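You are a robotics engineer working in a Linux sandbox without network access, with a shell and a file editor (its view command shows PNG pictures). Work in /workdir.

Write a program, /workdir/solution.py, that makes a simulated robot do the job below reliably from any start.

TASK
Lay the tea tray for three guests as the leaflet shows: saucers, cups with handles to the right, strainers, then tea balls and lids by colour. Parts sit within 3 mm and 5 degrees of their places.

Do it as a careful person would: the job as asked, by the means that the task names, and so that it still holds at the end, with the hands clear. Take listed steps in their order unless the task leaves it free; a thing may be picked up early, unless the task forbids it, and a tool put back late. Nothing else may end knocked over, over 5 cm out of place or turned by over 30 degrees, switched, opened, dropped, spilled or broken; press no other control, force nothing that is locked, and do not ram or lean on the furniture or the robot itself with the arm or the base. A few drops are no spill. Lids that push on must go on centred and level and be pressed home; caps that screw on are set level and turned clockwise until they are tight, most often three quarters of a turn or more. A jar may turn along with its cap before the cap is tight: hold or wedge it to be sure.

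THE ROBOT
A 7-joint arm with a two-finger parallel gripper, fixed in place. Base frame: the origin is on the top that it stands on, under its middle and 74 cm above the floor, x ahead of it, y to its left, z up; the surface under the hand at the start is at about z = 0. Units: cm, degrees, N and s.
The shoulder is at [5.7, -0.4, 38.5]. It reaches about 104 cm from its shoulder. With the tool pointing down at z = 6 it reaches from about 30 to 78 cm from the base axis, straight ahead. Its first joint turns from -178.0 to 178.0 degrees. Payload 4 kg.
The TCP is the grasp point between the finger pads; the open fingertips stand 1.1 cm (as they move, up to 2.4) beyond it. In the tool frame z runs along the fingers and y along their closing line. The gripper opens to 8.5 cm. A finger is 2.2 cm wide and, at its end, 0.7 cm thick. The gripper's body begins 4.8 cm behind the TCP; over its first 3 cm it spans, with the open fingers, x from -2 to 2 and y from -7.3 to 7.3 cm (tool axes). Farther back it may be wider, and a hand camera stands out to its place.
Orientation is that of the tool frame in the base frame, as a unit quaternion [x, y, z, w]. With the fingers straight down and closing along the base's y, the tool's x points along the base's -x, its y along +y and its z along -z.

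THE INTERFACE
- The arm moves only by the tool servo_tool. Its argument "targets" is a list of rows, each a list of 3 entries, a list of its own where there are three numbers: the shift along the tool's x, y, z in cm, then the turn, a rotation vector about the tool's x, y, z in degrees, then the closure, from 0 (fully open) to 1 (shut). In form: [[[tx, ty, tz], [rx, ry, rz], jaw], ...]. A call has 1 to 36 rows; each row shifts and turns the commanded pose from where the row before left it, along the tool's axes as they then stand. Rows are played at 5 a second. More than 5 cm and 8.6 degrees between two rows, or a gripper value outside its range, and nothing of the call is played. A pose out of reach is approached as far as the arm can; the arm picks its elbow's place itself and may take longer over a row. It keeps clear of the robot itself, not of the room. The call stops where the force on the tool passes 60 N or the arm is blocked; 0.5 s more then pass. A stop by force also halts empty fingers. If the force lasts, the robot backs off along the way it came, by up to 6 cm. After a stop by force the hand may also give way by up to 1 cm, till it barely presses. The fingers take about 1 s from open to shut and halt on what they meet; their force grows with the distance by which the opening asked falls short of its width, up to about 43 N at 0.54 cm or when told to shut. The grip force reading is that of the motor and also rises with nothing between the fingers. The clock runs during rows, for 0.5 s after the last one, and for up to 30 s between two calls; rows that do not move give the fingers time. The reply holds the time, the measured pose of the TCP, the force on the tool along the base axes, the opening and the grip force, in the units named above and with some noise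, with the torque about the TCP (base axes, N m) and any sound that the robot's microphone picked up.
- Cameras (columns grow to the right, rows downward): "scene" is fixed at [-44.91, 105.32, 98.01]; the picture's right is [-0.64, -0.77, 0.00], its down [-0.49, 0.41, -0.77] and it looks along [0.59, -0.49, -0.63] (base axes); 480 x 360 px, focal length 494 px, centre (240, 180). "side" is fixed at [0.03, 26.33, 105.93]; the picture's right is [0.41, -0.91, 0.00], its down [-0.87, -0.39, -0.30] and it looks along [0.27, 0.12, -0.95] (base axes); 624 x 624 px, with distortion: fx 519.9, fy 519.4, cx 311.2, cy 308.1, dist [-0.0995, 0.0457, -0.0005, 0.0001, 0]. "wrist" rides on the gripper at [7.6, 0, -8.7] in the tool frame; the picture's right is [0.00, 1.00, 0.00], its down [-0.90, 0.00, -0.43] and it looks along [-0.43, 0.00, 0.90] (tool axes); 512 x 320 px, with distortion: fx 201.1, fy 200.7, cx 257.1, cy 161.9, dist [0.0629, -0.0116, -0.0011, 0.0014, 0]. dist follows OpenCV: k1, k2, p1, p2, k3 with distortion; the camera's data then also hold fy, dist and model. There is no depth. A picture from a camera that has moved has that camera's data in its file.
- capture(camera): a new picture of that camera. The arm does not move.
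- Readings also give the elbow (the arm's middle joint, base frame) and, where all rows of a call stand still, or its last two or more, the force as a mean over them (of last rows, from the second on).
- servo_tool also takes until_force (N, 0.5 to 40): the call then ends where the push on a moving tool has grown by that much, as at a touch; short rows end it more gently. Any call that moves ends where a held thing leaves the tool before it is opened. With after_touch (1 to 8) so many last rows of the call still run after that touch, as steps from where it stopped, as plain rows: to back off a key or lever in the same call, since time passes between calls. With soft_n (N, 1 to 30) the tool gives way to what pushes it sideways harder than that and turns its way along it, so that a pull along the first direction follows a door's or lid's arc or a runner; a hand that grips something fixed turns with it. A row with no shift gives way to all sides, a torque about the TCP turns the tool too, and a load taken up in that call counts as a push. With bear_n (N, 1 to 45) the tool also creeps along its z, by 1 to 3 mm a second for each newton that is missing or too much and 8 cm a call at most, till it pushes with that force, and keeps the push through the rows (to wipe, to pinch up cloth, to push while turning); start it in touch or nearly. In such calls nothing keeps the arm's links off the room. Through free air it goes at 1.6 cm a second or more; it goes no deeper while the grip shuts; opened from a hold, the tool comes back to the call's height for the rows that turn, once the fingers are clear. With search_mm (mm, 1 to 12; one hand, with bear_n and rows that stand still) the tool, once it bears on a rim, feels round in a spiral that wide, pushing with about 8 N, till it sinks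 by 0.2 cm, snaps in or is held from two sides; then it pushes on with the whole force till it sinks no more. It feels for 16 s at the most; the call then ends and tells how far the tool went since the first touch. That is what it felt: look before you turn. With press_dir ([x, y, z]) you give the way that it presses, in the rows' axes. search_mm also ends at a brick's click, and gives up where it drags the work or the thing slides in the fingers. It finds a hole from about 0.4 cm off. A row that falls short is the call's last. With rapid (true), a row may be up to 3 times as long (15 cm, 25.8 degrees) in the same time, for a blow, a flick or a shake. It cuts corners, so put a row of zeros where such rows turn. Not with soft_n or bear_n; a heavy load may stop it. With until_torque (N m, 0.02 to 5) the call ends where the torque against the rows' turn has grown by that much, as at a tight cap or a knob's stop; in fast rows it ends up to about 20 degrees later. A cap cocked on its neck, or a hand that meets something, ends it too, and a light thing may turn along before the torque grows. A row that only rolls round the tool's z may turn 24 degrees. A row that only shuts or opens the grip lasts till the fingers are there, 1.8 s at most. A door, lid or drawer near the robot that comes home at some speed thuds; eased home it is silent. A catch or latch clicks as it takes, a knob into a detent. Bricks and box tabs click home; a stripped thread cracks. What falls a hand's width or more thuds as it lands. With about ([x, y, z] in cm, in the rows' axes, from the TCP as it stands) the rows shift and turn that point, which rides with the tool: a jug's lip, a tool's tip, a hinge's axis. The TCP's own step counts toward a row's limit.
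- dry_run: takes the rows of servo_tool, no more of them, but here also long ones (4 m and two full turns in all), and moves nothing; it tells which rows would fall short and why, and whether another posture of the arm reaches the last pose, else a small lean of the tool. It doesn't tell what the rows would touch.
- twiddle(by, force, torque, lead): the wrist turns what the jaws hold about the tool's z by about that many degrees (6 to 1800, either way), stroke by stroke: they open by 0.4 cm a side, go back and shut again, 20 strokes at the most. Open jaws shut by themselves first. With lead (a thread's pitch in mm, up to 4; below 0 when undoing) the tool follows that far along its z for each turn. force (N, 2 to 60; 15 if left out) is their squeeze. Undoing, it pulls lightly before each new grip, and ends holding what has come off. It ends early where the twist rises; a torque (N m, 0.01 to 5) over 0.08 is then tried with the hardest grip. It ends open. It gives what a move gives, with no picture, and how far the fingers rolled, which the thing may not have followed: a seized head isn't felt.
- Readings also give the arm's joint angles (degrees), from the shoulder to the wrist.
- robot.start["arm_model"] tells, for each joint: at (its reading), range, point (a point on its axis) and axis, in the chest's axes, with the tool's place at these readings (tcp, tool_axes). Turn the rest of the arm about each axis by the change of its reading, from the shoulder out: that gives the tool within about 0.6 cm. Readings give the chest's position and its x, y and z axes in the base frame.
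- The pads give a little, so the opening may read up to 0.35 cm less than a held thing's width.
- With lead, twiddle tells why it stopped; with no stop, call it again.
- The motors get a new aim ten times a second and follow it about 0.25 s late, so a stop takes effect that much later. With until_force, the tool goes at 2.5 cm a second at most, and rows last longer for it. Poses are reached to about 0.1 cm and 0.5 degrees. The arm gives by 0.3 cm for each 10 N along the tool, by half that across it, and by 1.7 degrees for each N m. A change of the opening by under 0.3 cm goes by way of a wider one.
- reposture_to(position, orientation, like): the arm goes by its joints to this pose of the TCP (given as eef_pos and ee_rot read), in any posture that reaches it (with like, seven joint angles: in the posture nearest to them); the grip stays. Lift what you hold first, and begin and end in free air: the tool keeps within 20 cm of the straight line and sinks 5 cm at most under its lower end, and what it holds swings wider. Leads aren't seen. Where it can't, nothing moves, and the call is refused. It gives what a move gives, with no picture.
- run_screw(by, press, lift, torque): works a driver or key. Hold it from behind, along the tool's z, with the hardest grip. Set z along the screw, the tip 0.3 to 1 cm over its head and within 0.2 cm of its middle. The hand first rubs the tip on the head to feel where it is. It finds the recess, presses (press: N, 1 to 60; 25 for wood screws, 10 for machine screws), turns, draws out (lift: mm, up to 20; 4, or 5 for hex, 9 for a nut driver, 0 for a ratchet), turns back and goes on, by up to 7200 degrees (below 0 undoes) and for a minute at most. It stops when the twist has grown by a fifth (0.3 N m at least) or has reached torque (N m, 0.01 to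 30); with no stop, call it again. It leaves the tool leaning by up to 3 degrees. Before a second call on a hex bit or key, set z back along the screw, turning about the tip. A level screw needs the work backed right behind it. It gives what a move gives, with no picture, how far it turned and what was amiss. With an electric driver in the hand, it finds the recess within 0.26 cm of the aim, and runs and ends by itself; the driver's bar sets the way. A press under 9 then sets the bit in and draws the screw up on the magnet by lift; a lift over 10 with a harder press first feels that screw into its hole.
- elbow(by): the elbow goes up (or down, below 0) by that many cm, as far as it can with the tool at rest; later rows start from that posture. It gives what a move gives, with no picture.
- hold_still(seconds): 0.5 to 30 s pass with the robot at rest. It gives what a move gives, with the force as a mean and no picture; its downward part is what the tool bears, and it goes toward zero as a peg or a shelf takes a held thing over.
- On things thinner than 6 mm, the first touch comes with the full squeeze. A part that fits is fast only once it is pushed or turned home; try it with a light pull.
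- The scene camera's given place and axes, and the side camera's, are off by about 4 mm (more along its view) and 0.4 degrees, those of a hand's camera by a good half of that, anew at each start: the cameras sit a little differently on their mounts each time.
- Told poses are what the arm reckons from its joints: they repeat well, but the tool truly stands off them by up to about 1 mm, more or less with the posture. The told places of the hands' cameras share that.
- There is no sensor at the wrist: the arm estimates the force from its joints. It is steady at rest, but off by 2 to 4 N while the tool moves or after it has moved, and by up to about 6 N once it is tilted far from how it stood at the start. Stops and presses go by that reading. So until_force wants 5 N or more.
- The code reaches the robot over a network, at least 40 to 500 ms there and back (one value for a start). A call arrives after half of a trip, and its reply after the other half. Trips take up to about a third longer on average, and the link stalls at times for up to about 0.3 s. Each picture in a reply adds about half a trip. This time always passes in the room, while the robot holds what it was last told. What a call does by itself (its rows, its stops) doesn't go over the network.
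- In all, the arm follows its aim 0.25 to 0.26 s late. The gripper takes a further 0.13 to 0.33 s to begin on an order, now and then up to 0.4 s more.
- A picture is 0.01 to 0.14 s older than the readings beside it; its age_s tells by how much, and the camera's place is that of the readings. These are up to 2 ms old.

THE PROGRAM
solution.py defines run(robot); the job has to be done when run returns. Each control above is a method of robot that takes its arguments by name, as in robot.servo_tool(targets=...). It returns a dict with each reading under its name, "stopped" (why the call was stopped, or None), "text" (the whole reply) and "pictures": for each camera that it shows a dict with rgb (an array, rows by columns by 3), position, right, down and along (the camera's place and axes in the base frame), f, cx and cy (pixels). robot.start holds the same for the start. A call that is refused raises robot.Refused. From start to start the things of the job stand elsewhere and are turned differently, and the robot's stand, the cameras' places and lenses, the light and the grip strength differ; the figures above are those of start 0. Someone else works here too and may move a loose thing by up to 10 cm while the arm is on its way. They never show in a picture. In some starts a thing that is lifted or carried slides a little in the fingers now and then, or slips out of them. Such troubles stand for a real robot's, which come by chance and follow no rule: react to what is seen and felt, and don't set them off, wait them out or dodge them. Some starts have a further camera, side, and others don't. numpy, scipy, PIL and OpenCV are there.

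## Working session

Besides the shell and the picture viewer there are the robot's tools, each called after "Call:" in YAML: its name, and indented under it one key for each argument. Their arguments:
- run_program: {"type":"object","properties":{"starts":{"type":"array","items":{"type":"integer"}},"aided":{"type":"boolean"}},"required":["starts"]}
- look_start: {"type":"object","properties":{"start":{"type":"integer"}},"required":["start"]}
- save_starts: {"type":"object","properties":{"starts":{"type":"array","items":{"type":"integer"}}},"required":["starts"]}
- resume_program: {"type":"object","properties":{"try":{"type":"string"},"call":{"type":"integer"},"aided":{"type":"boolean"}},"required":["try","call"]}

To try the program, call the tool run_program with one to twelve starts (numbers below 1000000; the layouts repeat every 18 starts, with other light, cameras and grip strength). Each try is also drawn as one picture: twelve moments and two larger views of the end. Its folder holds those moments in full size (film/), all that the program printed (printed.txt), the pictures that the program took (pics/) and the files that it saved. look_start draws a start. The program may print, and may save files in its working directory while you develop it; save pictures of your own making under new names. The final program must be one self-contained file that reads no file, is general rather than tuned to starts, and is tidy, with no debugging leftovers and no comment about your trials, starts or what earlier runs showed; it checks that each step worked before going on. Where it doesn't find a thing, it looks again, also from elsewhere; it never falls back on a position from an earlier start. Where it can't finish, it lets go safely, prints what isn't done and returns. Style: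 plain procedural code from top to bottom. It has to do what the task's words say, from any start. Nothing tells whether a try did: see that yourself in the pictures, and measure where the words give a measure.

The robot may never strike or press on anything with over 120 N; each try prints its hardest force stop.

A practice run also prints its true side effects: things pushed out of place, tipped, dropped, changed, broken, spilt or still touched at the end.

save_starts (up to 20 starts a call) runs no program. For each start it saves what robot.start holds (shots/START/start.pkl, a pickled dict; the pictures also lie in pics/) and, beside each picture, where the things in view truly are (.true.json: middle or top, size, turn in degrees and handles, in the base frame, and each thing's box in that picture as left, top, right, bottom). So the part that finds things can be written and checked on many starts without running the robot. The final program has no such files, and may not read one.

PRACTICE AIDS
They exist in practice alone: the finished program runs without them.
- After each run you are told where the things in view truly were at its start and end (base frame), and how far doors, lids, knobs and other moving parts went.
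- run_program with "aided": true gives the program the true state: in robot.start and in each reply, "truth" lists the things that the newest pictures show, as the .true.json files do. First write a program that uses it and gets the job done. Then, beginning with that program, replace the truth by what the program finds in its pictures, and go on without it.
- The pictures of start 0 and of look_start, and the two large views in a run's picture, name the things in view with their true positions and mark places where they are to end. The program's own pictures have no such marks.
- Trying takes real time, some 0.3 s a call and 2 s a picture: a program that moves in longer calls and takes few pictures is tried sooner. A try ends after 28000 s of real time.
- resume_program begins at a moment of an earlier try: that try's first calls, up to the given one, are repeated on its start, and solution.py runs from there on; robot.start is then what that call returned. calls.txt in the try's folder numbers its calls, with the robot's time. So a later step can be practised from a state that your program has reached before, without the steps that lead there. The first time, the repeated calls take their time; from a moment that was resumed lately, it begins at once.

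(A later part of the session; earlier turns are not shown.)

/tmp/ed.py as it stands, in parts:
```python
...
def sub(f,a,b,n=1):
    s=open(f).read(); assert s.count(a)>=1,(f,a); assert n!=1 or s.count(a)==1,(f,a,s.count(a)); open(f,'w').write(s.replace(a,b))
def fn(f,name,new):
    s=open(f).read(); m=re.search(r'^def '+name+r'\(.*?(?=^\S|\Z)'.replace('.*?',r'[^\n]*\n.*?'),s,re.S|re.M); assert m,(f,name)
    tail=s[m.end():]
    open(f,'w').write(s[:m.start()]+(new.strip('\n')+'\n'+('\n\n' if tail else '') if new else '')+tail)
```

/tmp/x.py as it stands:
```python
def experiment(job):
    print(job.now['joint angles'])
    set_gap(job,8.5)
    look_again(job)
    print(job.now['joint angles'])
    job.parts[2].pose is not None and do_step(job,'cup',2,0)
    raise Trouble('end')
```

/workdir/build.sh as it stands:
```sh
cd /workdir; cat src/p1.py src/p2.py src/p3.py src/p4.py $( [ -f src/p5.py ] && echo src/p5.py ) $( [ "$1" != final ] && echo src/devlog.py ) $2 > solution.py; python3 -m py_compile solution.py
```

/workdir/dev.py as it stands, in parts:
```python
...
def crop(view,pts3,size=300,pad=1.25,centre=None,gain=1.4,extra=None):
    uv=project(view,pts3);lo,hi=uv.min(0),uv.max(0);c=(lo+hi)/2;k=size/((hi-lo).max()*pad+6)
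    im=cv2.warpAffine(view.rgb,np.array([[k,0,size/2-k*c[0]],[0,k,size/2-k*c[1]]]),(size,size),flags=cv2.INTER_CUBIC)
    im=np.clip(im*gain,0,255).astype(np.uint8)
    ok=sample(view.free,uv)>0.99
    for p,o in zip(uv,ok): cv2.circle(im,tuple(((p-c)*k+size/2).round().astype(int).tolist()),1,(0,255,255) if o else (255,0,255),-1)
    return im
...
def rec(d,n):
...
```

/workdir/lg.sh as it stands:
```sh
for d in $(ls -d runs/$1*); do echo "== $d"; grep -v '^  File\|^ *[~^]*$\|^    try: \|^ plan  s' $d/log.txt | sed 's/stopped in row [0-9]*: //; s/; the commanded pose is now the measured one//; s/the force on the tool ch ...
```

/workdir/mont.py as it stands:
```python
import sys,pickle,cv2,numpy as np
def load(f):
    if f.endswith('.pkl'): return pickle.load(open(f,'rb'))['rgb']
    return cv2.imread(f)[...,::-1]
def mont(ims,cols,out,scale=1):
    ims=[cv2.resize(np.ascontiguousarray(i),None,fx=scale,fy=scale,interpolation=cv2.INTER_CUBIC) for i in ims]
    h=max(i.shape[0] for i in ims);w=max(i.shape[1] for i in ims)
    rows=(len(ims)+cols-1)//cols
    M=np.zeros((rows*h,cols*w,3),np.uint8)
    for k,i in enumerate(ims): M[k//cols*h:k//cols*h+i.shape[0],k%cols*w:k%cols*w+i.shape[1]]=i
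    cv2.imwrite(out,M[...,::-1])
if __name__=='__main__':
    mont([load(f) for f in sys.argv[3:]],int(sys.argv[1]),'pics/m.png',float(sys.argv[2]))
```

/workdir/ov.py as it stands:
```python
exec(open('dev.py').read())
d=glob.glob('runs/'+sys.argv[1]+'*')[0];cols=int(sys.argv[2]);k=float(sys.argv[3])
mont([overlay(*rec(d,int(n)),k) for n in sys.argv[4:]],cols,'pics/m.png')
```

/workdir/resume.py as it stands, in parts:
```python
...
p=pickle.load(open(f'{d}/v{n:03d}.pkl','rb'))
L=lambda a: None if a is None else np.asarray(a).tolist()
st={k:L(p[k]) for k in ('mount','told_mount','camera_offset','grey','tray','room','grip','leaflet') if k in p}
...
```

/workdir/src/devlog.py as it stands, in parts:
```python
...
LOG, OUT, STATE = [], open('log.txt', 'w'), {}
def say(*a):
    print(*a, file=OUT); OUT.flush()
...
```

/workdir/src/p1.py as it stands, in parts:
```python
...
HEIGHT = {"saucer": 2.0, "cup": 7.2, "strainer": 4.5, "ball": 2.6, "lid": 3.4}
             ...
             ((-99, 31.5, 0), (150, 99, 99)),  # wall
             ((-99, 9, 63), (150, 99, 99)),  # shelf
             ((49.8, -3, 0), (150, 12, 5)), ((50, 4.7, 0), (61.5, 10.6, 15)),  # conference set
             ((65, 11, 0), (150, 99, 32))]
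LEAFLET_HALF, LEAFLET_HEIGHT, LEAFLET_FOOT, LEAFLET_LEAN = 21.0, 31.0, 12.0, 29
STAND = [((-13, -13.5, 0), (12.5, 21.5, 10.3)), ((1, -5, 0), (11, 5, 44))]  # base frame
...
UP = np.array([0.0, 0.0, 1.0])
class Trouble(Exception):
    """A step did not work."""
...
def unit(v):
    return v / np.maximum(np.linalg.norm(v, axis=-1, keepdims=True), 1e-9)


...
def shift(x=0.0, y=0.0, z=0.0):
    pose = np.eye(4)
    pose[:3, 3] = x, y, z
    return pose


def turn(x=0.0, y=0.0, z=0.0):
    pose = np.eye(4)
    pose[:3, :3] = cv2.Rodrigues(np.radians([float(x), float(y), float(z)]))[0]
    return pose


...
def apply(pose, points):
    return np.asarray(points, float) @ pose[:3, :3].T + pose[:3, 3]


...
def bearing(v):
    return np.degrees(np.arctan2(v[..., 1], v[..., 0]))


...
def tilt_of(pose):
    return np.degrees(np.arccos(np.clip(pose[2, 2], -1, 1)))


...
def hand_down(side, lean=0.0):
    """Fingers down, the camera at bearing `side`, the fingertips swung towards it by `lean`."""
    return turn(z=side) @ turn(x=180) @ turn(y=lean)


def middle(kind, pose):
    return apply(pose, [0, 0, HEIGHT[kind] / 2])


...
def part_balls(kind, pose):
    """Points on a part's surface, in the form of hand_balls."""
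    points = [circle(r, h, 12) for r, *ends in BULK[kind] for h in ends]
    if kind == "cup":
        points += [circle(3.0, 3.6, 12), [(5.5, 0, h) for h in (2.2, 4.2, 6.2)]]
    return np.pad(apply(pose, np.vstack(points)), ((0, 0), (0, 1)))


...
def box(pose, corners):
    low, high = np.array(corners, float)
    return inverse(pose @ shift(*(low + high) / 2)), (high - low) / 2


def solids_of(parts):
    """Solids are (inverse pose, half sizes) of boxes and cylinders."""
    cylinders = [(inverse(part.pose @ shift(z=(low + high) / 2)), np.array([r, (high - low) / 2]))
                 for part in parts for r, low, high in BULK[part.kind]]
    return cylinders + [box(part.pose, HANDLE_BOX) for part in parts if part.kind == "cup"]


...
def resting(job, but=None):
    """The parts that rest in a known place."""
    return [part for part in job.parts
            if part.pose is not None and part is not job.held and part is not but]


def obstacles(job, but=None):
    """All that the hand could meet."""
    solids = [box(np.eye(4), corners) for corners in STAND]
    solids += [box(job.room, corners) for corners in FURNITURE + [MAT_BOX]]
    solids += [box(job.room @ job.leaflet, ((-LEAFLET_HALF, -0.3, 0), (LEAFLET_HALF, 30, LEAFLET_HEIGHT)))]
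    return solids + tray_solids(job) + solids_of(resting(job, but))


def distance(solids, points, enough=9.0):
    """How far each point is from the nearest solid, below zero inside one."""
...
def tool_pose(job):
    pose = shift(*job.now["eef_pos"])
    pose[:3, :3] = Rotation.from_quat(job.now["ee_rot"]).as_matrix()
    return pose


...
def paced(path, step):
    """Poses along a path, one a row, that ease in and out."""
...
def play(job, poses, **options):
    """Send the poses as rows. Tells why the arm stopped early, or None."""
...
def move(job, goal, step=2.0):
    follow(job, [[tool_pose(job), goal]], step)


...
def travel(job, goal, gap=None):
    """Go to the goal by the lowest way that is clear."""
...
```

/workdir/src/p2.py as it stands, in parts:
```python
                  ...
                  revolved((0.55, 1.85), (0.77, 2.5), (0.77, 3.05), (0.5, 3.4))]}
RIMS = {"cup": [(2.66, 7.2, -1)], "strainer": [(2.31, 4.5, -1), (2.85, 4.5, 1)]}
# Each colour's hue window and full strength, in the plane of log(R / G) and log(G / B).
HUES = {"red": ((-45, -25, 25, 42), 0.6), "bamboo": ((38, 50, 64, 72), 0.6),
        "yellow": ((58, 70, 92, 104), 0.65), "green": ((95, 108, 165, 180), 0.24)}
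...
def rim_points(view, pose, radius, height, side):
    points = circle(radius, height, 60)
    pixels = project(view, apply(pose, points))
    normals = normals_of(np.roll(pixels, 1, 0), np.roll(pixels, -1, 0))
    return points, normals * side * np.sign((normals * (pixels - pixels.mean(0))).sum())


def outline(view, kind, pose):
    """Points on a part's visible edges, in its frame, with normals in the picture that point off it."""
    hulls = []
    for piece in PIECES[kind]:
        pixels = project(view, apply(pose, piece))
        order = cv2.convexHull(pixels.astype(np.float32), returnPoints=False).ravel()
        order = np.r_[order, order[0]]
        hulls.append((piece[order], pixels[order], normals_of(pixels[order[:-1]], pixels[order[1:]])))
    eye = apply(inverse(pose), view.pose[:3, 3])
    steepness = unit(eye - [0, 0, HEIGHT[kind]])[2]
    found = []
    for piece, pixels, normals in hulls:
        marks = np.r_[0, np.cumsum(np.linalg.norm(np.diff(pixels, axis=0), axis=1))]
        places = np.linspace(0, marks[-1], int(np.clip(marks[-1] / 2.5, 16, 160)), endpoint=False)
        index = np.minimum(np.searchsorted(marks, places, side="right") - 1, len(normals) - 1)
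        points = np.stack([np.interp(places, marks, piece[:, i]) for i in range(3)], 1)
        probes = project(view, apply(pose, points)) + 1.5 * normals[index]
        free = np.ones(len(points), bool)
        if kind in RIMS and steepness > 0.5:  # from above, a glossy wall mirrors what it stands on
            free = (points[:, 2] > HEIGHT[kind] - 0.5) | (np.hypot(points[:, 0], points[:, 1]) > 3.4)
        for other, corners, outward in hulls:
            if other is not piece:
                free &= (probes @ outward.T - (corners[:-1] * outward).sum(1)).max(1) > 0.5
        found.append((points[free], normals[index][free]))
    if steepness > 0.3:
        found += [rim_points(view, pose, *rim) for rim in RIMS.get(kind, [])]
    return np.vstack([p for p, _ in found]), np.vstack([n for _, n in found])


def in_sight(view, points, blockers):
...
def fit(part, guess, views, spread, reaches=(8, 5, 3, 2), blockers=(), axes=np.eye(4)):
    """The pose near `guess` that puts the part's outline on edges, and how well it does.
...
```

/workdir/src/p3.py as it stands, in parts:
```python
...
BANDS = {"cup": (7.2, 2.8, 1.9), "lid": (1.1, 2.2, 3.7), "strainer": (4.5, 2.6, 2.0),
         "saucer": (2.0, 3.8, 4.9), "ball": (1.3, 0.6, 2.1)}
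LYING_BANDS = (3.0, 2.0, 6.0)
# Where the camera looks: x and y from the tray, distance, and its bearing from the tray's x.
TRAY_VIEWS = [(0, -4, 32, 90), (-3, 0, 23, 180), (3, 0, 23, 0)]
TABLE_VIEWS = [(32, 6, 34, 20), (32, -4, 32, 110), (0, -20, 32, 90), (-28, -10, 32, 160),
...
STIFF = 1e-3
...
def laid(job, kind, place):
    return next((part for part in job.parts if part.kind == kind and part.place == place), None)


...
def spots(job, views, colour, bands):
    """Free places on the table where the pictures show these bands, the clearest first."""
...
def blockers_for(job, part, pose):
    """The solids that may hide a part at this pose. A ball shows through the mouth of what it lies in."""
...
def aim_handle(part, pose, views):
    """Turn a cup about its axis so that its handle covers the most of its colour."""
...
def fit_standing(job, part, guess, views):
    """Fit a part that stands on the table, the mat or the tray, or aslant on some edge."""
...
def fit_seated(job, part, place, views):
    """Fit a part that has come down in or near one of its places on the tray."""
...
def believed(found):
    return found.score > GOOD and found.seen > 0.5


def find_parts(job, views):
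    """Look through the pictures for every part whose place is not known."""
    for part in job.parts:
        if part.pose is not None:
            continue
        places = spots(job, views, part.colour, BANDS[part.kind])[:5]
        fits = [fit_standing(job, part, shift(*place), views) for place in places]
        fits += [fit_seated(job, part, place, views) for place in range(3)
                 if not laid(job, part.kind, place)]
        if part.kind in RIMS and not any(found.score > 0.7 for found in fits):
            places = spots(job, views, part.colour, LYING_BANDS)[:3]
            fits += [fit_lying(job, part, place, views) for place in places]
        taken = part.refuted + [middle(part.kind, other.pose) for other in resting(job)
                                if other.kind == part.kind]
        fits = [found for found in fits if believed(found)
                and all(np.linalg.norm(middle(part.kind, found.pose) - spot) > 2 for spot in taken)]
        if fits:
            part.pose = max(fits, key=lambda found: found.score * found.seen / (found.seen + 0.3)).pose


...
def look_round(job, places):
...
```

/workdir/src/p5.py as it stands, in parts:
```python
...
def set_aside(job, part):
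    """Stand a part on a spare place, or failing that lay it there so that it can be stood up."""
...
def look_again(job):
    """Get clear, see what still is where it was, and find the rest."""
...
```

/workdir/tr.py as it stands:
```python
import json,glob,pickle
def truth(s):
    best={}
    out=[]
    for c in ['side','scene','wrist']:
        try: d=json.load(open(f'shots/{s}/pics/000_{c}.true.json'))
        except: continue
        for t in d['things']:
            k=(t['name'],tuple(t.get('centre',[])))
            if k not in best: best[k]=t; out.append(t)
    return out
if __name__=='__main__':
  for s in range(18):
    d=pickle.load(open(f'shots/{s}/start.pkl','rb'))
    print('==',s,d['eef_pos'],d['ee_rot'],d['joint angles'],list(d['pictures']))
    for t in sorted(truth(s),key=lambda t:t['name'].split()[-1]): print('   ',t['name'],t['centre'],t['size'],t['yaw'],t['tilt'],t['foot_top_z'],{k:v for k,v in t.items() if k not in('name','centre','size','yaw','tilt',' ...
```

View /workdir/pics/m.png

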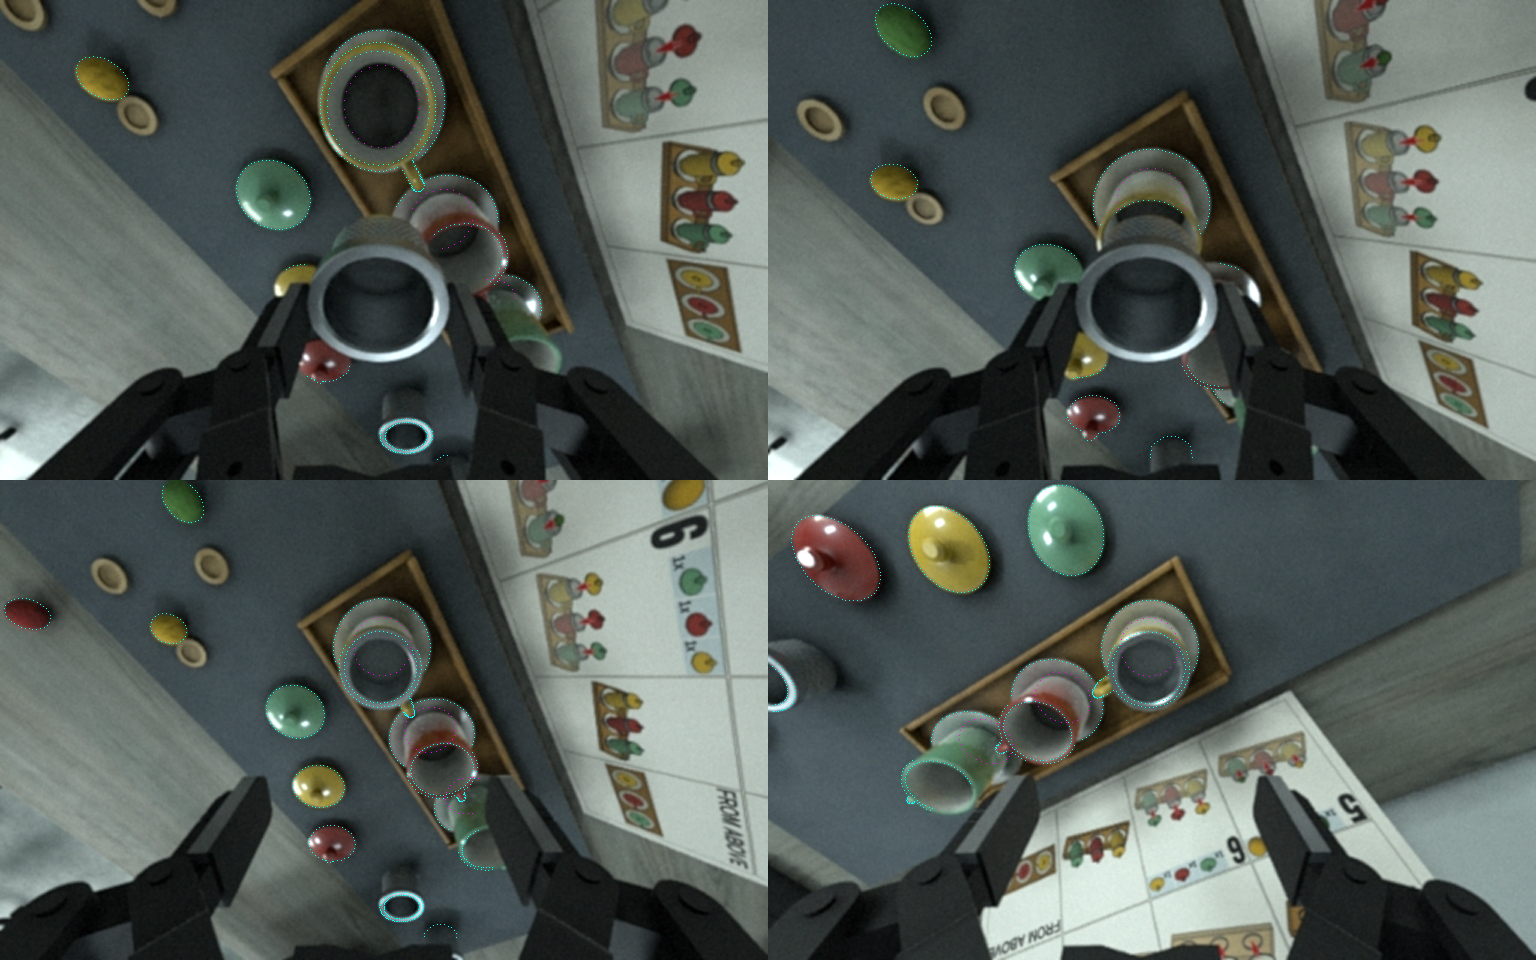

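```bash
cd /workdir && cat > t43.py <<'EOF'
exec(open('dev.py').read())
d='runs/013_start1'
ims=[]
for n in range(48,62):
    try: p=pickle.load(open(f'{d}/v{n:03d}.pkl','rb'))
    except Exception as e: print(n,e);continue
    job,v=rec(d,n)
    for t in p['truth'] or []:
        if 'strainer' in t['name'] and t['tilt']>100:
            pose=shift(*t['centre'])@turn(x=180)@shift(z=-2.25)
            print(n,t['centre'],t['tilt'],np.linalg.norm(v.pose[:3,3]-t['centre']).round())
            ims.append(crop(v,apply(pose,outline(v,'strainer',pose)[0])[::6],300,1.6))
mont(ims,5,'pics/m.png')
EOF
python3 t43.py
```

```text
48 [25.9, 27.7, 3.2] 180 29.0
49 [25.9, 27.7, 3.2] 180 32.0
50 [25.9, 27.7, 3.2] 180 30.0
51 [25.9, 27.7, 3.2] 180 17.0
52 [25.9, 27.7, 3.2] 180 13.0
53 [25.9, 27.7, 3.2] 180 37.0
54 [25.9, 27.7, 3.2] 180 41.0
55 [25.9, 27.7, 3.2] 180 42.0
56 [25.9, 27.7, 3.2] 180 34.0
57 [25.9, 27.7, 3.2] 180 36.0
58 [25.9, 27.7, 3.2] 180 33.0
59 [25.9, 27.7, 3.2] 180 19.0
60 [25.9, 27.7, 3.2] 180 18.0
61 [25.9, 27.7, 3.2] 180 30.0
```

View /workdir/pics/m.png

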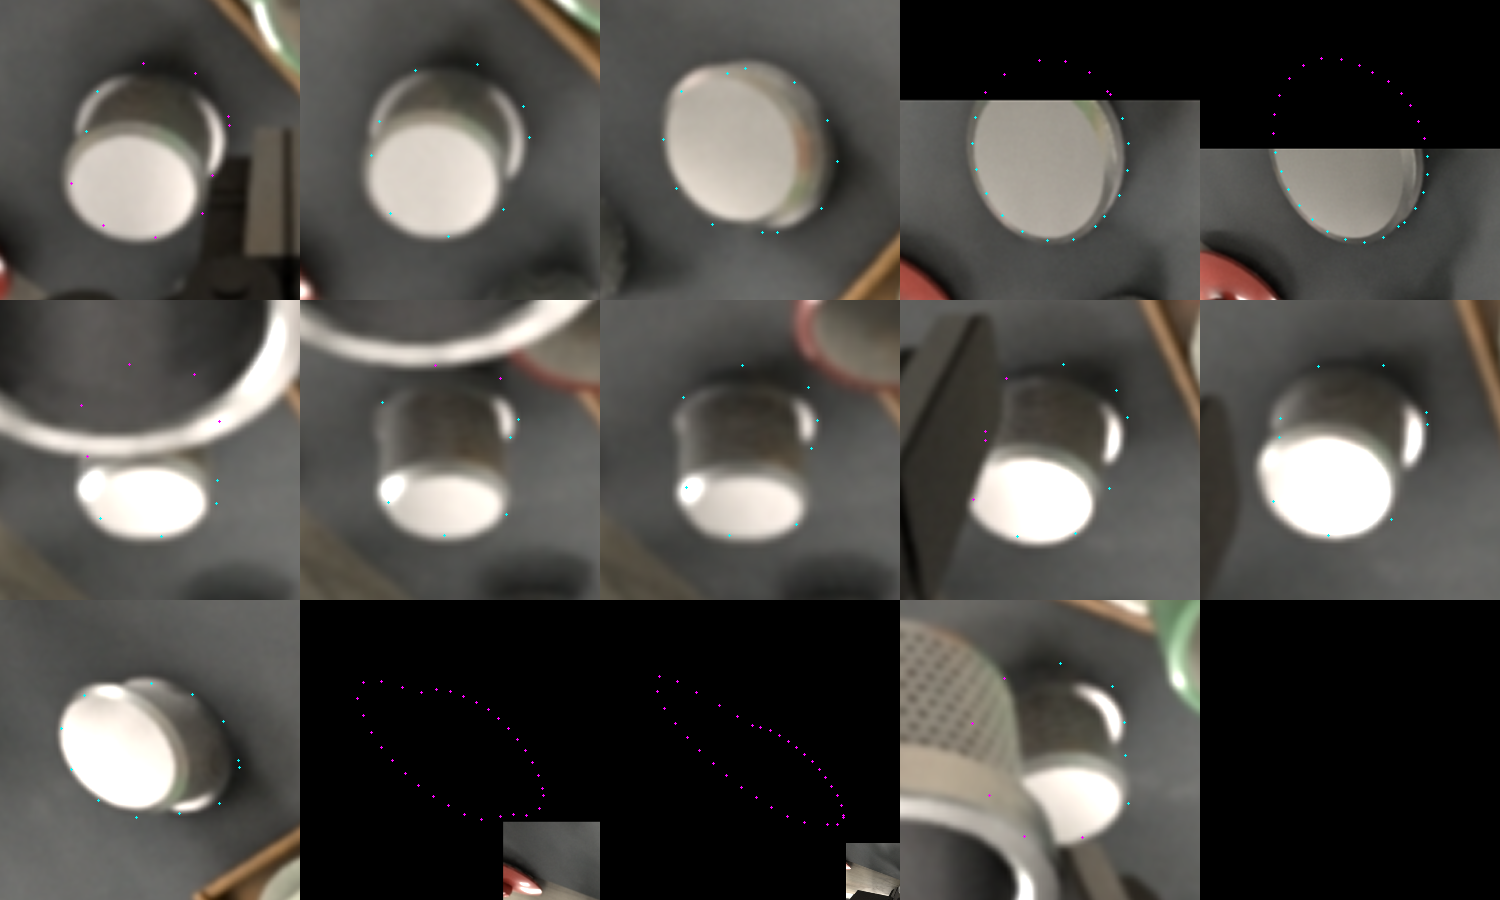

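```bash
cd /workdir && cat /tmp/ed.py; mkdir -p src_v5 && cp src/*.py src_v5/ && cat > /tmp/e4.py <<'EOF'
exec(open('/tmp/ed.py').read())
sub('src/p2.py','''RIMS = {"cup": [(2.66, 7.2, -1)], "strainer": [(2.31, 4.5, -1), (2.85, 4.5, 1)]}
''','''RIMS = {"cup": [(2.66, 7.2, -1)], "strainer": [(2.31, 4.5, -1), (2.85, 4.5, 1)]}
FOOT_RIMS = {"strainer": [(2.25, 0, 1)]}
''')
sub('src/p2.py','''        found += [rim_points(view, pose, *rim) for rim in RIMS.get(kind, [])]
''','''        found += [rim_points(view, pose, *rim) for rim in RIMS.get(kind, [])]
    if unit(eye)[2] < -0.3:
        found += [rim_points(view, pose, *rim) for rim in FOOT_RIMS.get(kind, [])]
''')
sub('src/p3.py','''LYING_BANDS = (3.0, 2.0, 6.0)
''','''LYING_BANDS = (3.0, 2.0, 6.0)
UPTURNED_BANDS = {"cup": (7.0, 2.2, 3.6), "strainer": (4.5, 1.6, 3.2)}
''')
fn('src/p3.py','find_parts','''def fit_upturned(job, part, place, views):
    """Fit a cup or strainer that stands on its mouth."""
    found = SimpleNamespace(pose=shift(*place + HEIGHT[part.kind] * UP) @ turn(x=180))
    for reaches in ((7, 5, 3), (3, 2, 2)):
        found = fit(part, aim_handle(part, found.pose, views), views, [1.5, 1.5, STIFF, STIFF, STIFF, 8],
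                    reaches, blockers_for(job, part, found.pose))
    return found


def has_room(job, part, pose):
    """Whether a part could be at this pose without sticking in another."""
    return distance(solids_of(resting(job, part)), part_balls(part.kind, pose)[:, :3]).min() > -0.5


def find_parts(job, views):
    """Look through the pictures for every part whose place is not known."""
    for part in job.parts:
        if part.pose is not None:
            continue
        places = spots(job, views, part.colour, BANDS[part.kind])[:5]
        loose = [fit_standing(job, part, shift(*place), views) for place in places]
        fits = [fit_seated(job, part, place, views) for place in range(3) if not laid(job, part.kind, place)]
        if part.kind in RIMS and not any(found.score > 0.7 for found in fits + loose):
            for how, bands in ((fit_lying, LYING_BANDS), (fit_upturned, UPTURNED_BANDS[part.kind])):
                loose += [how(job, part, place, views) for place in spots(job, views, part.colour, bands)[:3]]
        fits += [found for found in loose if has_room(job, part, found.pose)]
        taken = part.refuted + [middle(part.kind, other.pose) for other in resting(job)
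                                if other.kind == part.kind]
        fits = [found for found in fits if believed(found)
                and all(np.linalg.norm(middle(part.kind, found.pose) - spot) > 2 for spot in taken)]
        if fits:
            part.pose = max(fits, key=lambda found: found.score * found.seen / (found.seen + 0.3)).pose
''')
EOF
python3 /tmp/e4.py && cat > /tmp/x_drop.py <<'EOF'
def drop(job, x, y, z, tilt, spin=0):
    spot = apply(job.room, [x, y, z])
    side = bearing(spot)
    travel(job, shift(*spot) @ hand_down(side, tilt - 3 * spin))
    here = tool_pose(job); job.held.pose = job.held = None; job.jaw = 0.0
    play(job, [here @ turn(y=spin * k) for k in range(1, 6)])
    look_again(job)
    for x, y, d, s in [(x, y, 20, 0), (x, y, 20, 60), (x, y, 24, 140)]: look_round(job, [(x, y, d, s)])
EOF
cat /tmp/x_drop.py > /tmp/x.py; cat >> /tmp/x.py <<'EOF'
def experiment(job):
    STATE['up']=1
    drop(job, 8, -16, 16, 75, 7)
    raise Trouble('end')
EOF
python3 resume.py 032_start11 52 /tmp/x.py; head -3 runs/032_start11/calls.txt
```

```text
import re
def sub(f,a,b,n=1):
    s=open(f).read(); assert s.count(a)>=1,(f,a); assert n!=1 or s.count(a)==1,(f,a,s.count(a)); open(f,'w').write(s.replace(a,b))
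def fn(f,name,new):
    s=open(f).read(); m=re.search(r'^def '+name+r'\(.*?(?=^\S|\Z)'.replace('.*?',r'[^\n]*\n.*?'),s,re.S|re.M); assert m,(f,name)
    tail=s[m.end():]
    open(f,'w').write(s[:m.start()]+(new.strip('\n')+'\n'+('\n\n' if tail else '') if new else '')+tail)
call 210
1 7.5 s servo_tool
2 7.7 s capture
3 12.8 s servo_tool
```

```bash
cd /workdir && ls runs | tail -12; ls runs/032_start11 | head -20 | tr '\n' ' '
```

```text
031_start16
031_start17
032_start11
032_start36
032_start37
032_start39
032_start43
032_start45
032_start50
032_start56
033_start56
034_start56
calls.txt end.pkl film film.png log.txt pics printed.txt solution.py v000.pkl v001.pkl v002.pkl v003.pkl v004.pkl v005.pkl v006.pkl v007.pkl v008.pkl v009.pkl v010.pkl v011.pkl 
```

Call:
resume_program:
  try: "032_start11"
  call: 210
  aided: true

```text
start 11: the program ran to its end; ended at 389 s after 4 calls; force stops 0; side effects: none; picture: runs/035_start11/film.png
truly, at the start (base frame, cm): bamboo tea tray middle [37.8, 40.0, 2.4], turned -90.0 degrees; saucer middle [41.8, 75.0, 1.9], turned -90.0 degrees; yellow tea cup middle [31.3, 5.2, 4.5], turned -90.0 degrees; tea strainer middle [32.3, 17.5, 3.2], turned -90.0 degrees; yellow tea ball middle [21.8, 61.4, 2.2], turned 71.0 degrees; yellow cup lid middle [22.8, 40.0, 2.6], turned -90.0 degrees; saucer middle [29.3, 75.0, 1.9], turned -90.0 degrees; red tea cup middle [42.3, 16.2, 4.5], turned -90.0 degrees; tea strainer middle [23.2, 20.7, 3.2], turned -60.0 degrees; red tea ball middle [11.6, 68.3, 1.3], turned 98.0 degrees; red cup lid middle [19.0, 31.6, 2.6], turned 57.0 degrees; saucer middle [40.3, 63.5, 1.9], turned -90.0 degrees; green tea cup middle [42.4, -0.4, 4.5], turned -52.0 degrees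; tea strainer middle [22.5, 6.3, 3.2], turned -168.0 degrees; green tea ball middle [30.0, 67.4, 2.2], turned -8.0 degrees; green cup lid middle [26.3, 49.2, 2.6], turned -20.0 degrees
truly, at the end (base frame, cm): bamboo tea tray middle [37.9, 40.0, 2.4], turned -90.0 degrees; saucer middle [37.7, 29.6, 2.5], turned -154.0 degrees; yellow tea cup middle [37.6, 49.3, 5.9], turned -90.0 degrees; tea strainer middle [29.1, 33.2, 3.2], turned -73.0 degrees; yellow tea ball middle [21.8, 61.4, 2.2], turned 71.0 degrees; yellow cup lid middle [22.8, 40.0, 2.6], turned -90.0 degrees; saucer middle [37.6, 40.1, 2.5], turned -156.0 degrees; red tea cup middle [37.7, 38.9, 5.9], turned -89.0 degrees; tea strainer middle [23.2, 20.7, 3.2], turned -60.0 degrees; red tea ball middle [11.6, 68.3, 1.3], turned 98.0 degrees; red cup lid middle [19.0, 31.6, 2.6], turned 57.0 degrees; saucer middle [37.7, 50.5, 2.5], turned -154.0 degrees; green tea cup middle [37.8, 28.3, 5.9], turned -89.0 degrees; tea strainer middle [22.5, 6.3, 3.2], turned -168.0 degrees; green tea ball middle [30.0, 67.4, 2.2], turned -8.0 degrees; green cup lid middle [26.3, 49.2, 2.6], turned -20.0 degrees
Stopped: there is no clear way for the hand.
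Not done: strainer for the yellow guest, strainer for the red guest, strainer for the green guest, ball for the yellow guest, ball for the red guest, ball for the green guest, lid for the yellow guest, lid for the red guest, lid for the green guest.
```

```bash
cd /workdir && cat > /tmp/x_drop.py <<'EOF'
def drop(job, x, y, z, tilt, spin=0):
    spot = np.array([x, y, z])
    side = bearing(spot)
    travel(job, shift(x, y, 24) @ hand_down(side))
    move(job, shift(x, y, 24) @ hand_down(side, tilt - 3 * spin), 3)
    move(job, shift(*spot) @ hand_down(side, tilt - 3 * spin), 3)
    here = tool_pose(job); job.held.pose = job.held = None; job.jaw = 0.0
    play(job, [here @ turn(y=spin * k) for k in range(1, 6)])
    move(job, shift(x, y, 24) @ hand_down(side, tilt), 3)
    move(job, shift(x, y, 24) @ hand_down(side), 3)
    look_again(job)
    say([t for t in STATE['truth'] if t['tilt'] > 10 and 'ball' not in t['name']])
EOF
cat /tmp/x_drop.py > /tmp/x.py; cat >> /tmp/x.py <<'EOF'
def experiment(job):
    STATE['up']=1
    drop(job, 58, -6, 16, 80, 7)
    raise Trouble('end')
EOF
python3 resume.py 032_start11 52 /tmp/x.py
```

```text
call 210
```

Call:
resume_program:
  try: "032_start11"
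  call: 210
  aided: true

```text
start 11: the program ran to its end; ended at 406 s after 11 calls; force stops 0; side effects: none; picture: runs/036_start11/film.png
truly, at the start (base frame, cm): bamboo tea tray middle [37.8, 40.0, 2.4], turned -90.0 degrees; saucer middle [41.8, 75.0, 1.9], turned -90.0 degrees; yellow tea cup middle [31.3, 5.2, 4.5], turned -90.0 degrees; tea strainer middle [32.3, 17.5, 3.2], turned -90.0 degrees; yellow tea ball middle [21.8, 61.4, 2.2], turned 71.0 degrees; yellow cup lid middle [22.8, 40.0, 2.6], turned -90.0 degrees; saucer middle [29.3, 75.0, 1.9], turned -90.0 degrees; red tea cup middle [42.3, 16.2, 4.5], turned -90.0 degrees; tea strainer middle [23.2, 20.7, 3.2], turned -60.0 degrees; red tea ball middle [11.6, 68.3, 1.3], turned 98.0 degrees; red cup lid middle [19.0, 31.6, 2.6], turned 57.0 degrees; saucer middle [40.3, 63.5, 1.9], turned -90.0 degrees; green tea cup middle [42.4, -0.4, 4.5], turned -52.0 degrees; tea strainer middle [22.5, 6.3, 3.2], turned -168.0 degrees; green tea ball middle [30.0, 67.4, 2.2], turned -8.0 degrees; green cup lid middle [26.3, 49.2, 2.6], turned -20.0 degrees
truly, at the end (base frame, cm): bamboo tea tray middle [37.9, 40.0, 2.4], turned -90.0 degrees; saucer middle [37.7, 29.6, 2.5], turned -154.0 degrees; yellow tea cup middle [37.6, 49.3, 5.9], turned -90.0 degrees; tea strainer middle [39.5, 9.6, 3.2], turned -109.0 degrees; yellow tea ball middle [21.8, 61.4, 2.2], turned 71.0 degrees; yellow cup lid middle [22.8, 40.0, 2.6], turned -90.0 degrees; saucer middle [37.6, 40.1, 2.5], turned -156.0 degrees; red tea cup middle [37.7, 38.9, 5.9], turned -89.0 degrees; tea strainer middle [23.2, 20.7, 3.2], turned -60.0 degrees; red tea ball middle [11.6, 68.3, 1.3], turned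 98.0 degrees; red cup lid middle [19.0, 31.6, 2.6], turned 57.0 degrees; saucer middle [37.7, 50.5, 2.5], turned -154.0 degrees; green tea cup middle [37.8, 28.3, 5.9], turned -89.0 degrees; tea strainer middle [22.5, 6.3, 3.2], turned -168.0 degrees; green tea ball middle [30.0, 67.4, 2.2], turned -8.0 degrees; green cup lid middle [26.3, 49.2, 2.6], turned -20.0 degrees
Stopped: stopped in row 22: the arm was blocked (forearm on something outside); the commanded pose is now the measured one.
Not done: strainer for the yellow guest, strainer for the red guest, strainer for the green guest, ball for the yellow guest, ball for the red guest, ball for the green guest, lid for the yellow guest, lid for the red guest, lid for the green guest.
```

```bash
cd /workdir && sh lg.sh 036 | cut -c1-330
```

```text
== runs/036_start11
!! travel: the arm was blocked (forearm on something outside) stopped in row 22: the arm was blocked (forearm on something outside); the commanded pose is now the measured one [ 6 38 17 88 -12 57 11]
 PUTAWAY strainer
 spare [39.52 9.6 0.9 ] tilt 0 cost [0.] [16. 35. 7. 0. 0. 0.]
 held v1 0.84 0.85 0.90 d [-0. -0.02 0.02] [-0. -0. 0.] err [-0.01 0.08 0.15] tilt 0.4/0 gap 5.72 20.4
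 touch 0.12 [-1.0, -0.5, 2.0] [16. 35. 7. 0. -0. 0.]
END laid 6 t 406.3 cpu 1
```

```bash
cd /workdir && cat > /tmp/e5.py <<'EOF'
exec(open('/tmp/ed.py').read())
sub('src/p1.py','''             ((-99, 9, 63), (150, 99, 99)),  # shelf
''','')
sub('src/p1.py','''LEAFLET_HALF,''','''SHELF_EDGE = (0, 9, 63)
LEAFLET_HALF,''',2) if 0 else None
s=open('src/p1.py').read()
s=s.replace('''LEAFLET_HALF, LEAFLET_HEIGHT, LEAFLET_FOOT''','''SHELF_EDGE = (0, 9, 63)
LEAFLET_HALF, LEAFLET_HEIGHT, LEAFLET_FOOT''',1)
s=s.replace('''    solids += [box(job.room @ job.leaflet''','''    # The shelf, and under it the room that the forearm needs.
    solids += [box(job.room @ shift(*SHELF_EDGE) @ turn(x=dip), ((-99, 0, 0), (150, 99, 99))) for dip in (0, -45)]
    solids += [box(job.room @ job.leaflet''',1)
open('src/p1.py','w').write(s)
EOF
python3 /tmp/e5.py; sed -i 's/side = bearing(spot)/side = 90/' /tmp/x_drop.py; cat /tmp/x_drop.py > /tmp/x.py; cat >> /tmp/x.py <<'EOF'
def experiment(job):
    STATE['up']=1
    drop(job, 40, 5, 16, 80, 7)
    raise Trouble('end')
EOF
python3 resume.py 032_start11 52 /tmp/x.py
```

```text
call 210
```

Call:
resume_program:
  try: "032_start11"
  call: 210
  aided: true

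```text
start 11: the program ran to its end; ended at 400 s after 8 calls; force stops 0; side effects: none; picture: runs/037_start11/film.png
truly, at the start (base frame, cm): bamboo tea tray middle [37.8, 40.0, 2.4], turned -90.0 degrees; saucer middle [41.8, 75.0, 1.9], turned -90.0 degrees; yellow tea cup middle [31.3, 5.2, 4.5], turned -90.0 degrees; tea strainer middle [32.3, 17.5, 3.2], turned -90.0 degrees; yellow tea ball middle [21.8, 61.4, 2.2], turned 71.0 degrees; yellow cup lid middle [22.8, 40.0, 2.6], turned -90.0 degrees; saucer middle [29.3, 75.0, 1.9], turned -90.0 degrees; red tea cup middle [42.3, 16.2, 4.5], turned -90.0 degrees; tea strainer middle [23.2, 20.7, 3.2], turned -60.0 degrees; red tea ball middle [11.6, 68.3, 1.3], turned 98.0 degrees; red cup lid middle [19.0, 31.6, 2.6], turned 57.0 degrees; saucer middle [40.3, 63.5, 1.9], turned -90.0 degrees; green tea cup middle [42.4, -0.4, 4.5], turned -52.0 degrees; tea strainer middle [22.5, 6.3, 3.2], turned -168.0 degrees; green tea ball middle [30.0, 67.4, 2.2], turned -8.0 degrees; green cup lid middle [26.3, 49.2, 2.6], turned -20.0 degrees
truly, at the end (base frame, cm): bamboo tea tray middle [37.9, 40.0, 2.4], turned -90.0 degrees; saucer middle [37.7, 29.6, 2.5], turned -154.0 degrees; yellow tea cup middle [37.6, 49.3, 5.9], turned -90.0 degrees; tea strainer middle [40.7, 8.7, 3.2], turned -35.0 degrees; yellow tea ball middle [21.8, 61.4, 2.2], turned 71.0 degrees; yellow cup lid middle [22.8, 40.0, 2.6], turned -90.0 degrees; saucer middle [37.6, 40.1, 2.5], turned -156.0 degrees; red tea cup middle [37.7, 38.9, 5.9], turned -89.0 degrees; tea strainer middle [23.2, 20.7, 3.2], turned -60.0 degrees; red tea ball middle [11.6, 68.3, 1.3], turned 98.0 degrees; red cup lid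 middle [19.0, 31.6, 2.6], turned 57.0 degrees; saucer middle [37.7, 50.5, 2.5], turned -154.0 degrees; green tea cup middle [37.8, 28.3, 5.9], turned -89.0 degrees; tea strainer middle [22.5, 6.3, 3.2], turned -168.0 degrees; green tea ball middle [30.0, 67.4, 2.2], turned -8.0 degrees; green cup lid middle [26.3, 49.2, 2.6], turned -20.0 degrees
Stopped: the arm fell 1.0 cm short.
Not done: strainer for the yellow guest, strainer for the red guest, strainer for the green guest, ball for the yellow guest, ball for the red guest, ball for the green guest, lid for the yellow guest, lid for the red guest, lid for the green guest.
```

```bash
cd /workdir && sh lg.sh 037 | cut -c1-330
```

```text
== runs/037_start11
END laid 6 t 399.6 cpu 0
```

```bash
cd /workdir && cat > /tmp/x_drop.py <<'EOF'
def go(job, goal, step=3):
    play(job, paced([tool_pose(job), goal], step)); say(job.now['stopped'], tool_pose(job)[:3,3], job.now['joint angles'])
def drop(job, x, y, z, tilt, spin=0, side=None):
    spot = np.array([x, y, z])
    side = bearing(spot) if side is None else side
    travel(job, shift(x, y, 24) @ hand_down(side))
    go(job, shift(x, y, 24) @ hand_down(side, tilt - 3 * spin))
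    go(job, shift(*spot) @ hand_down(side, tilt - 3 * spin))
    here = tool_pose(job); job.held.pose = job.held = None; job.jaw = 0.0
    play(job, [here @ turn(y=spin * k) for k in range(1, 6)])
    go(job, shift(x, y, 24) @ hand_down(side, tilt))
    go(job, shift(x, y, 24) @ hand_down(side))
    look_again(job)
    say([t for t in STATE['truth'] if t['tilt'] > 10 and 'ball' not in t['name']])
EOF
cat /tmp/x_drop.py > /tmp/x.py; cat >> /tmp/x.py <<'EOF'
def experiment(job):
    STATE['up']=1
    drop(job, 42, 5, 16, 80, 7, 60)
    raise Trouble('end')
EOF
python3 resume.py 032_start11 52 /tmp/x.py
```

```text
call 210
```

Call:
resume_program:
  try: "032_start11"
  call: 210
  aided: true

```text
start 11: the program ran to its end; ended at 412 s after 16 calls; force stops 0; side effects: none; picture: runs/038_start11/film.png
truly, at the start (base frame, cm): bamboo tea tray middle [37.8, 40.0, 2.4], turned -90.0 degrees; saucer middle [41.8, 75.0, 1.9], turned -90.0 degrees; yellow tea cup middle [31.3, 5.2, 4.5], turned -90.0 degrees; tea strainer middle [32.3, 17.5, 3.2], turned -90.0 degrees; yellow tea ball middle [21.8, 61.4, 2.2], turned 71.0 degrees; yellow cup lid middle [22.8, 40.0, 2.6], turned -90.0 degrees; saucer middle [29.3, 75.0, 1.9], turned -90.0 degrees; red tea cup middle [42.3, 16.2, 4.5], turned -90.0 degrees; tea strainer middle [23.2, 20.7, 3.2], turned -60.0 degrees; red tea ball middle [11.6, 68.3, 1.3], turned 98.0 degrees; red cup lid middle [19.0, 31.6, 2.6], turned 57.0 degrees; saucer middle [40.3, 63.5, 1.9], turned -90.0 degrees; green tea cup middle [42.4, -0.4, 4.5], turned -52.0 degrees; tea strainer middle [22.5, 6.3, 3.2], turned -168.0 degrees; green tea ball middle [30.0, 67.4, 2.2], turned -8.0 degrees; green cup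 lid middle [26.3, 49.2, 2.6], turned -20.0 degrees
truly, at the end (base frame, cm): bamboo tea tray middle [37.9, 40.0, 2.4], turned -90.0 degrees; saucer middle [37.7, 29.6, 2.5], turned -154.0 degrees; yellow tea cup middle [37.6, 49.3, 5.9], turned -90.0 degrees; tea strainer middle [44.6, 8.0, 3.2], turned -65.0 degrees; yellow tea ball middle [21.8, 61.4, 2.2], turned 71.0 degrees; yellow cup lid middle [22.8, 40.0, 2.6], turned -90.0 degrees; saucer middle [37.6, 40.1, 2.5], turned -156.0 degrees; red tea cup middle [37.7, 38.9, 5.9], turned -89.0 degrees; tea strainer middle [23.2, 20.7, 3.2], turned -60.0 degrees; red tea ball middle [11.6, 68.3, 1.3], turned 98.0 degrees; red cup lid middle [19.0, 31.6, 2.6], turned 57.0 degrees; saucer middle [37.7, 50.5, 2.5], turned -154.0 degrees; green tea cup middle [37.8, 28.3, 5.9], turned -89.0 degrees; tea strainer middle [22.5, 6.3, 3.2], turned -168.0 degrees; green tea ball middle [30.0, 67.4, 2.2], turned -8.0 degrees; green cup lid middle [26.3, 49.2, 2.6], turned -20.0 degrees
Stopped: end.
Not done: strainer for the yellow guest, strainer for the red guest, strainer for the green guest, ball for the yellow guest, ball for the red guest, ball for the green guest, lid for the yellow guest, lid for the red guest, lid for the green guest.
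```

```bash
cd /workdir && sh lg.sh 038 | cut -c1-330
```

```text
== runs/038_start11
None [41.97 4.99 23.94] [-79.4, 61.4, -62.0, 134.8, -35.5, 13.7, 129.6]
None [42.03 5.02 16. ] [-77.5, 76.4, -55.9, 133.8, -28.8, 4.0, 135.0]
None [42.12 5.03 24.03] [-87.6, 85.6, -60.3, 130.6, -27.3, 20.7, 138.7]
None [41.97 4.92 24.06] [4.9, 20.5, -3.4, 116.4, 1.7, 42.9, 50.5]
 found [(' strainer', [44.6, 8.1, 0.9], 'err [ 0. 0.12 -0.05] tilt 0.0/0')] v2
 review lost [] v2 
 found [] v2
[]
END laid 6 t 412.1 cpu 1
```

```bash
cd /workdir && ls -d runs/*_start1; grep -n capture runs/013_start1/calls.txt | sed -n 46,52p; python3 - <<'EOF'
import pickle
p=pickle.load(open('/workdir/runs/013_start1/v049.pkl','rb'))
print(p.keys())
for k,c,q,h in p['parts']: print(k,c,None if q is None else q[:3,3].round(1),h)
print(p['gap'])
EOF
```

```text
runs/002_start1
runs/013_start1
runs/018_start1
runs/019_start1
runs/027_start1
128:128 310.2 s capture
130:130 315.8 s capture
134:134 325.1 s capture
136:136 329.2 s capture
141:141 338.2 s capture
143:143 343.3 s capture
145:145 349.8 s capture
dict_keys(['position', 'right', 'down', 'along', 'f', 'cx', 'cy', 'fy', 'dist', 'model', 'age_s', 'rgb', 'tool', 'truth', 'gap', 'mount', 'grey', 'tray', 'room', 'grip', 'parts', 'places'])
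cup yellow [37.3 50.5  2.3] False
cup red [37.2 40.1  2.3] False
cup green [37.2 29.8  2.3] False
lid yellow [12.3 41.2  0. ] False
lid red [14.4 28.9  0.7] False
lid green [22.6 50.1  0.9] False
strainer None [21.1  9.6  0.9] False
strainer None [22.1 19.1  0.9] False
strainer None None False
saucer None [37.3 40.2  1.6] False
saucer None [37.4 50.5  1.6] False
saucer None [37.4 29.8  1.6] False
ball yellow [11.4 52.8  0.3] False
ball red [11.2 68.5  0.2] False
ball green [25.5 61.7  1. ] False
8.51
```

```bash
cd /workdir && python3 - <<'EOF'
s=open('resume.py').read()
s=s.replace("L=lambda a","if os.environ.get('CAL'):\n    q=pickle.load(open(os.environ['CAL'],'rb')); p.update({k:q[k] for k in ('mount','told_mount','camera_offset','grey','tray','room','leaflet')})\nL=lambda a")
open('resume.py','w').write(s)
EOF
cat > /tmp/x.py <<'EOF'
def experiment(job):
    STATE['up']=1
    look_again(job)
    part=[p for p in job.parts if p.pose is not None and tilt_of(p.pose)>90]
    if not part: raise Trouble('not found')
    part=part[0]
    for _ in range(3):
        if part.pose is None or tilt_of(part.pose)<20: break
        set_aside(job,part); look_again(job)
    raise Trouble('end')
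EOF
CAL=runs/027_start1/v020.pkl python3 resume.py 013_start1 49 /tmp/x.py
```

```text
call 141
```

Call:
resume_program:
  try: "013_start1"
  call: 141
  aided: true

```text
start 1: the program ran to its end; ended at 437 s after 41 calls; force stops 0; side effects: none; picture: runs/039_start1/film.png
truly, at the start (base frame, cm): bamboo tea tray middle [37.8, 40.0, 2.4], turned -90.0 degrees; saucer middle [41.8, 75.0, 1.9], turned -90.0 degrees; yellow tea cup middle [31.1, 4.4, 4.5], turned -6.0 degrees; tea strainer middle [31.1, 18.8, 3.2], turned 171.0 degrees; yellow tea ball middle [11.6, 52.7, 1.3], turned 172.0 degrees; yellow cup lid middle [12.6, 41.1, 1.7], turned 69.0 degrees; saucer middle [29.3, 75.0, 1.9], turned -90.0 degrees; red tea cup middle [42.3, 16.2, 4.5], turned -90.0 degrees; tea strainer middle [22.3, 19.0, 3.2], turned -90.0 degrees; red tea ball middle [11.4, 68.5, 1.3], turned -87.0 degrees; red cup lid middle [14.1, 28.8, 2.2], turned 7.0 degrees; saucer middle [40.3, 63.5, 1.9], turned -90.0 degrees; green tea cup middle [44.0, -0.4, 4.5], turned -23.0 degrees; tea strainer middle [21.3, 9.5, 3.2], turned -90.0 degrees; green tea ball middle [25.7, 61.6, 2.2], turned 101.0 degrees; green cup lid middle [22.8, 50.0, 2.6], turned -90.0 degrees
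truly, at the end (base frame, cm): bamboo tea tray middle [37.8, 40.0, 2.4], turned -90.0 degrees; saucer middle [37.6, 29.7, 2.5], turned -148.0 degrees; yellow tea cup middle [37.6, 49.0, 5.9], turned -88.0 degrees; tea strainer middle [34.0, 9.0, 3.6], turned 59.0 degrees; yellow tea ball middle [11.6, 52.7, 1.3], turned 172.0 degrees; yellow cup lid middle [12.6, 41.1, 1.7], turned 69.0 degrees; saucer middle [37.5, 40.0, 2.5], turned -162.0 degrees; red tea cup middle [37.5, 38.7, 5.9], turned -88.0 degrees; tea strainer middle [22.3, 19.0, 3.2], turned -90.0 degrees; red tea ball middle [11.4, 68.5, 1.3], turned -87.0 degrees; red cup lid middle [14.1, 28.8, 2.2], turned 7.0 degrees; saucer middle [37.6, 50.4, 2.5], turned -162.0 degrees; green tea cup middle [37.5, 28.4, 5.9], turned -88.0 degrees; tea strainer middle [21.3, 9.5, 3.2], turned -90.0 degrees; green tea ball middle [25.7, 61.6, 2.2], turned 101.0 degrees; green cup lid middle [22.8, 50.0, 2.6], turned -90.0 degrees
Stopped: the grip on the strainer has not held.
Not done: strainer for the yellow guest, strainer for the red guest, strainer for the green guest, ball for the yellow guest, ball for the red guest, ball for the green guest, lid for the yellow guest, lid for the red guest, lid for the green guest.
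```

```bash
cd /workdir && sh lg.sh 039 | cut -c1-330
```

```text
== runs/039_start1
 found [(' strainer', [25.8, 27.7, 5.4], 'err [-0.09 0.03 -0.05] tilt 180.0/180')] v2
 review lost [] v2 
 found [] v2
ASIDE strainer
HOVER strainer [25.8 27.7 5.4] polar [ 56. 34. 4. -77. -54. -12.] t 353.6 [ 17 31 -37 110 25 47 67]
 refit strainer v3 s0.82/1.00 d [ 0.12 0. -0.19] err [ 0.07 0.02 -0.24] tilt 179.1/180
 held v4 0.72 0.72 0.80 d [-0. -0.04 0. ] [ 0. -0. 0.] err [ 0.05 0.06 -0.18] tilt 178.8/180 gap 4.99 22.7
 PUTAWAY strainer
 spare [35.48 7.82 3.76] tilt 90 cost [3.56] [ 17. 30. 5. -57. 29. 19.]
 held v5 0.89 0.89 0.91 d [-0.02 0.07 0.01] [ 0. -0. 0.] err [-0.01 -0.01 0.06] tilt 89.8/89 gap 4.99 22.9
 touch 0.03 [0.9, 0.9, 0.5] [ 16. 30. 5. -57. 29. 19.]
 found [] v7
 review lost [] v7 st0.54/2.0
 found [] v7
ASIDE strainer
HOVER strainer [35.5 7.7 3.8] polar [ 23. 28. 5. 117. -20. -5.] t 408.4 [ -9 18 -23 126 12 37 22]
 refit strainer v8 s0.75/1.00 d [ 0.19 -0.04 0.37] err [-0.06 0.14 0.55] tilt 90.0/84
 held v9 0.57 0.63 0.65 d [-0.46 -0.25 0.87] [-0. -0. -0.] err [ 0.34 -0.61 -0.12] tilt 90.0/84 gap 5.76 22.0
!! take: the grip on the strainer has not held [ 38 41 -16 139 80 32 11]
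END laid 6 t 436.8 cpu 6
```

```bash
cd /workdir && python3 ov.py 039_start1 2 1.5 6 7 8 9
```

```text
(no output)
```

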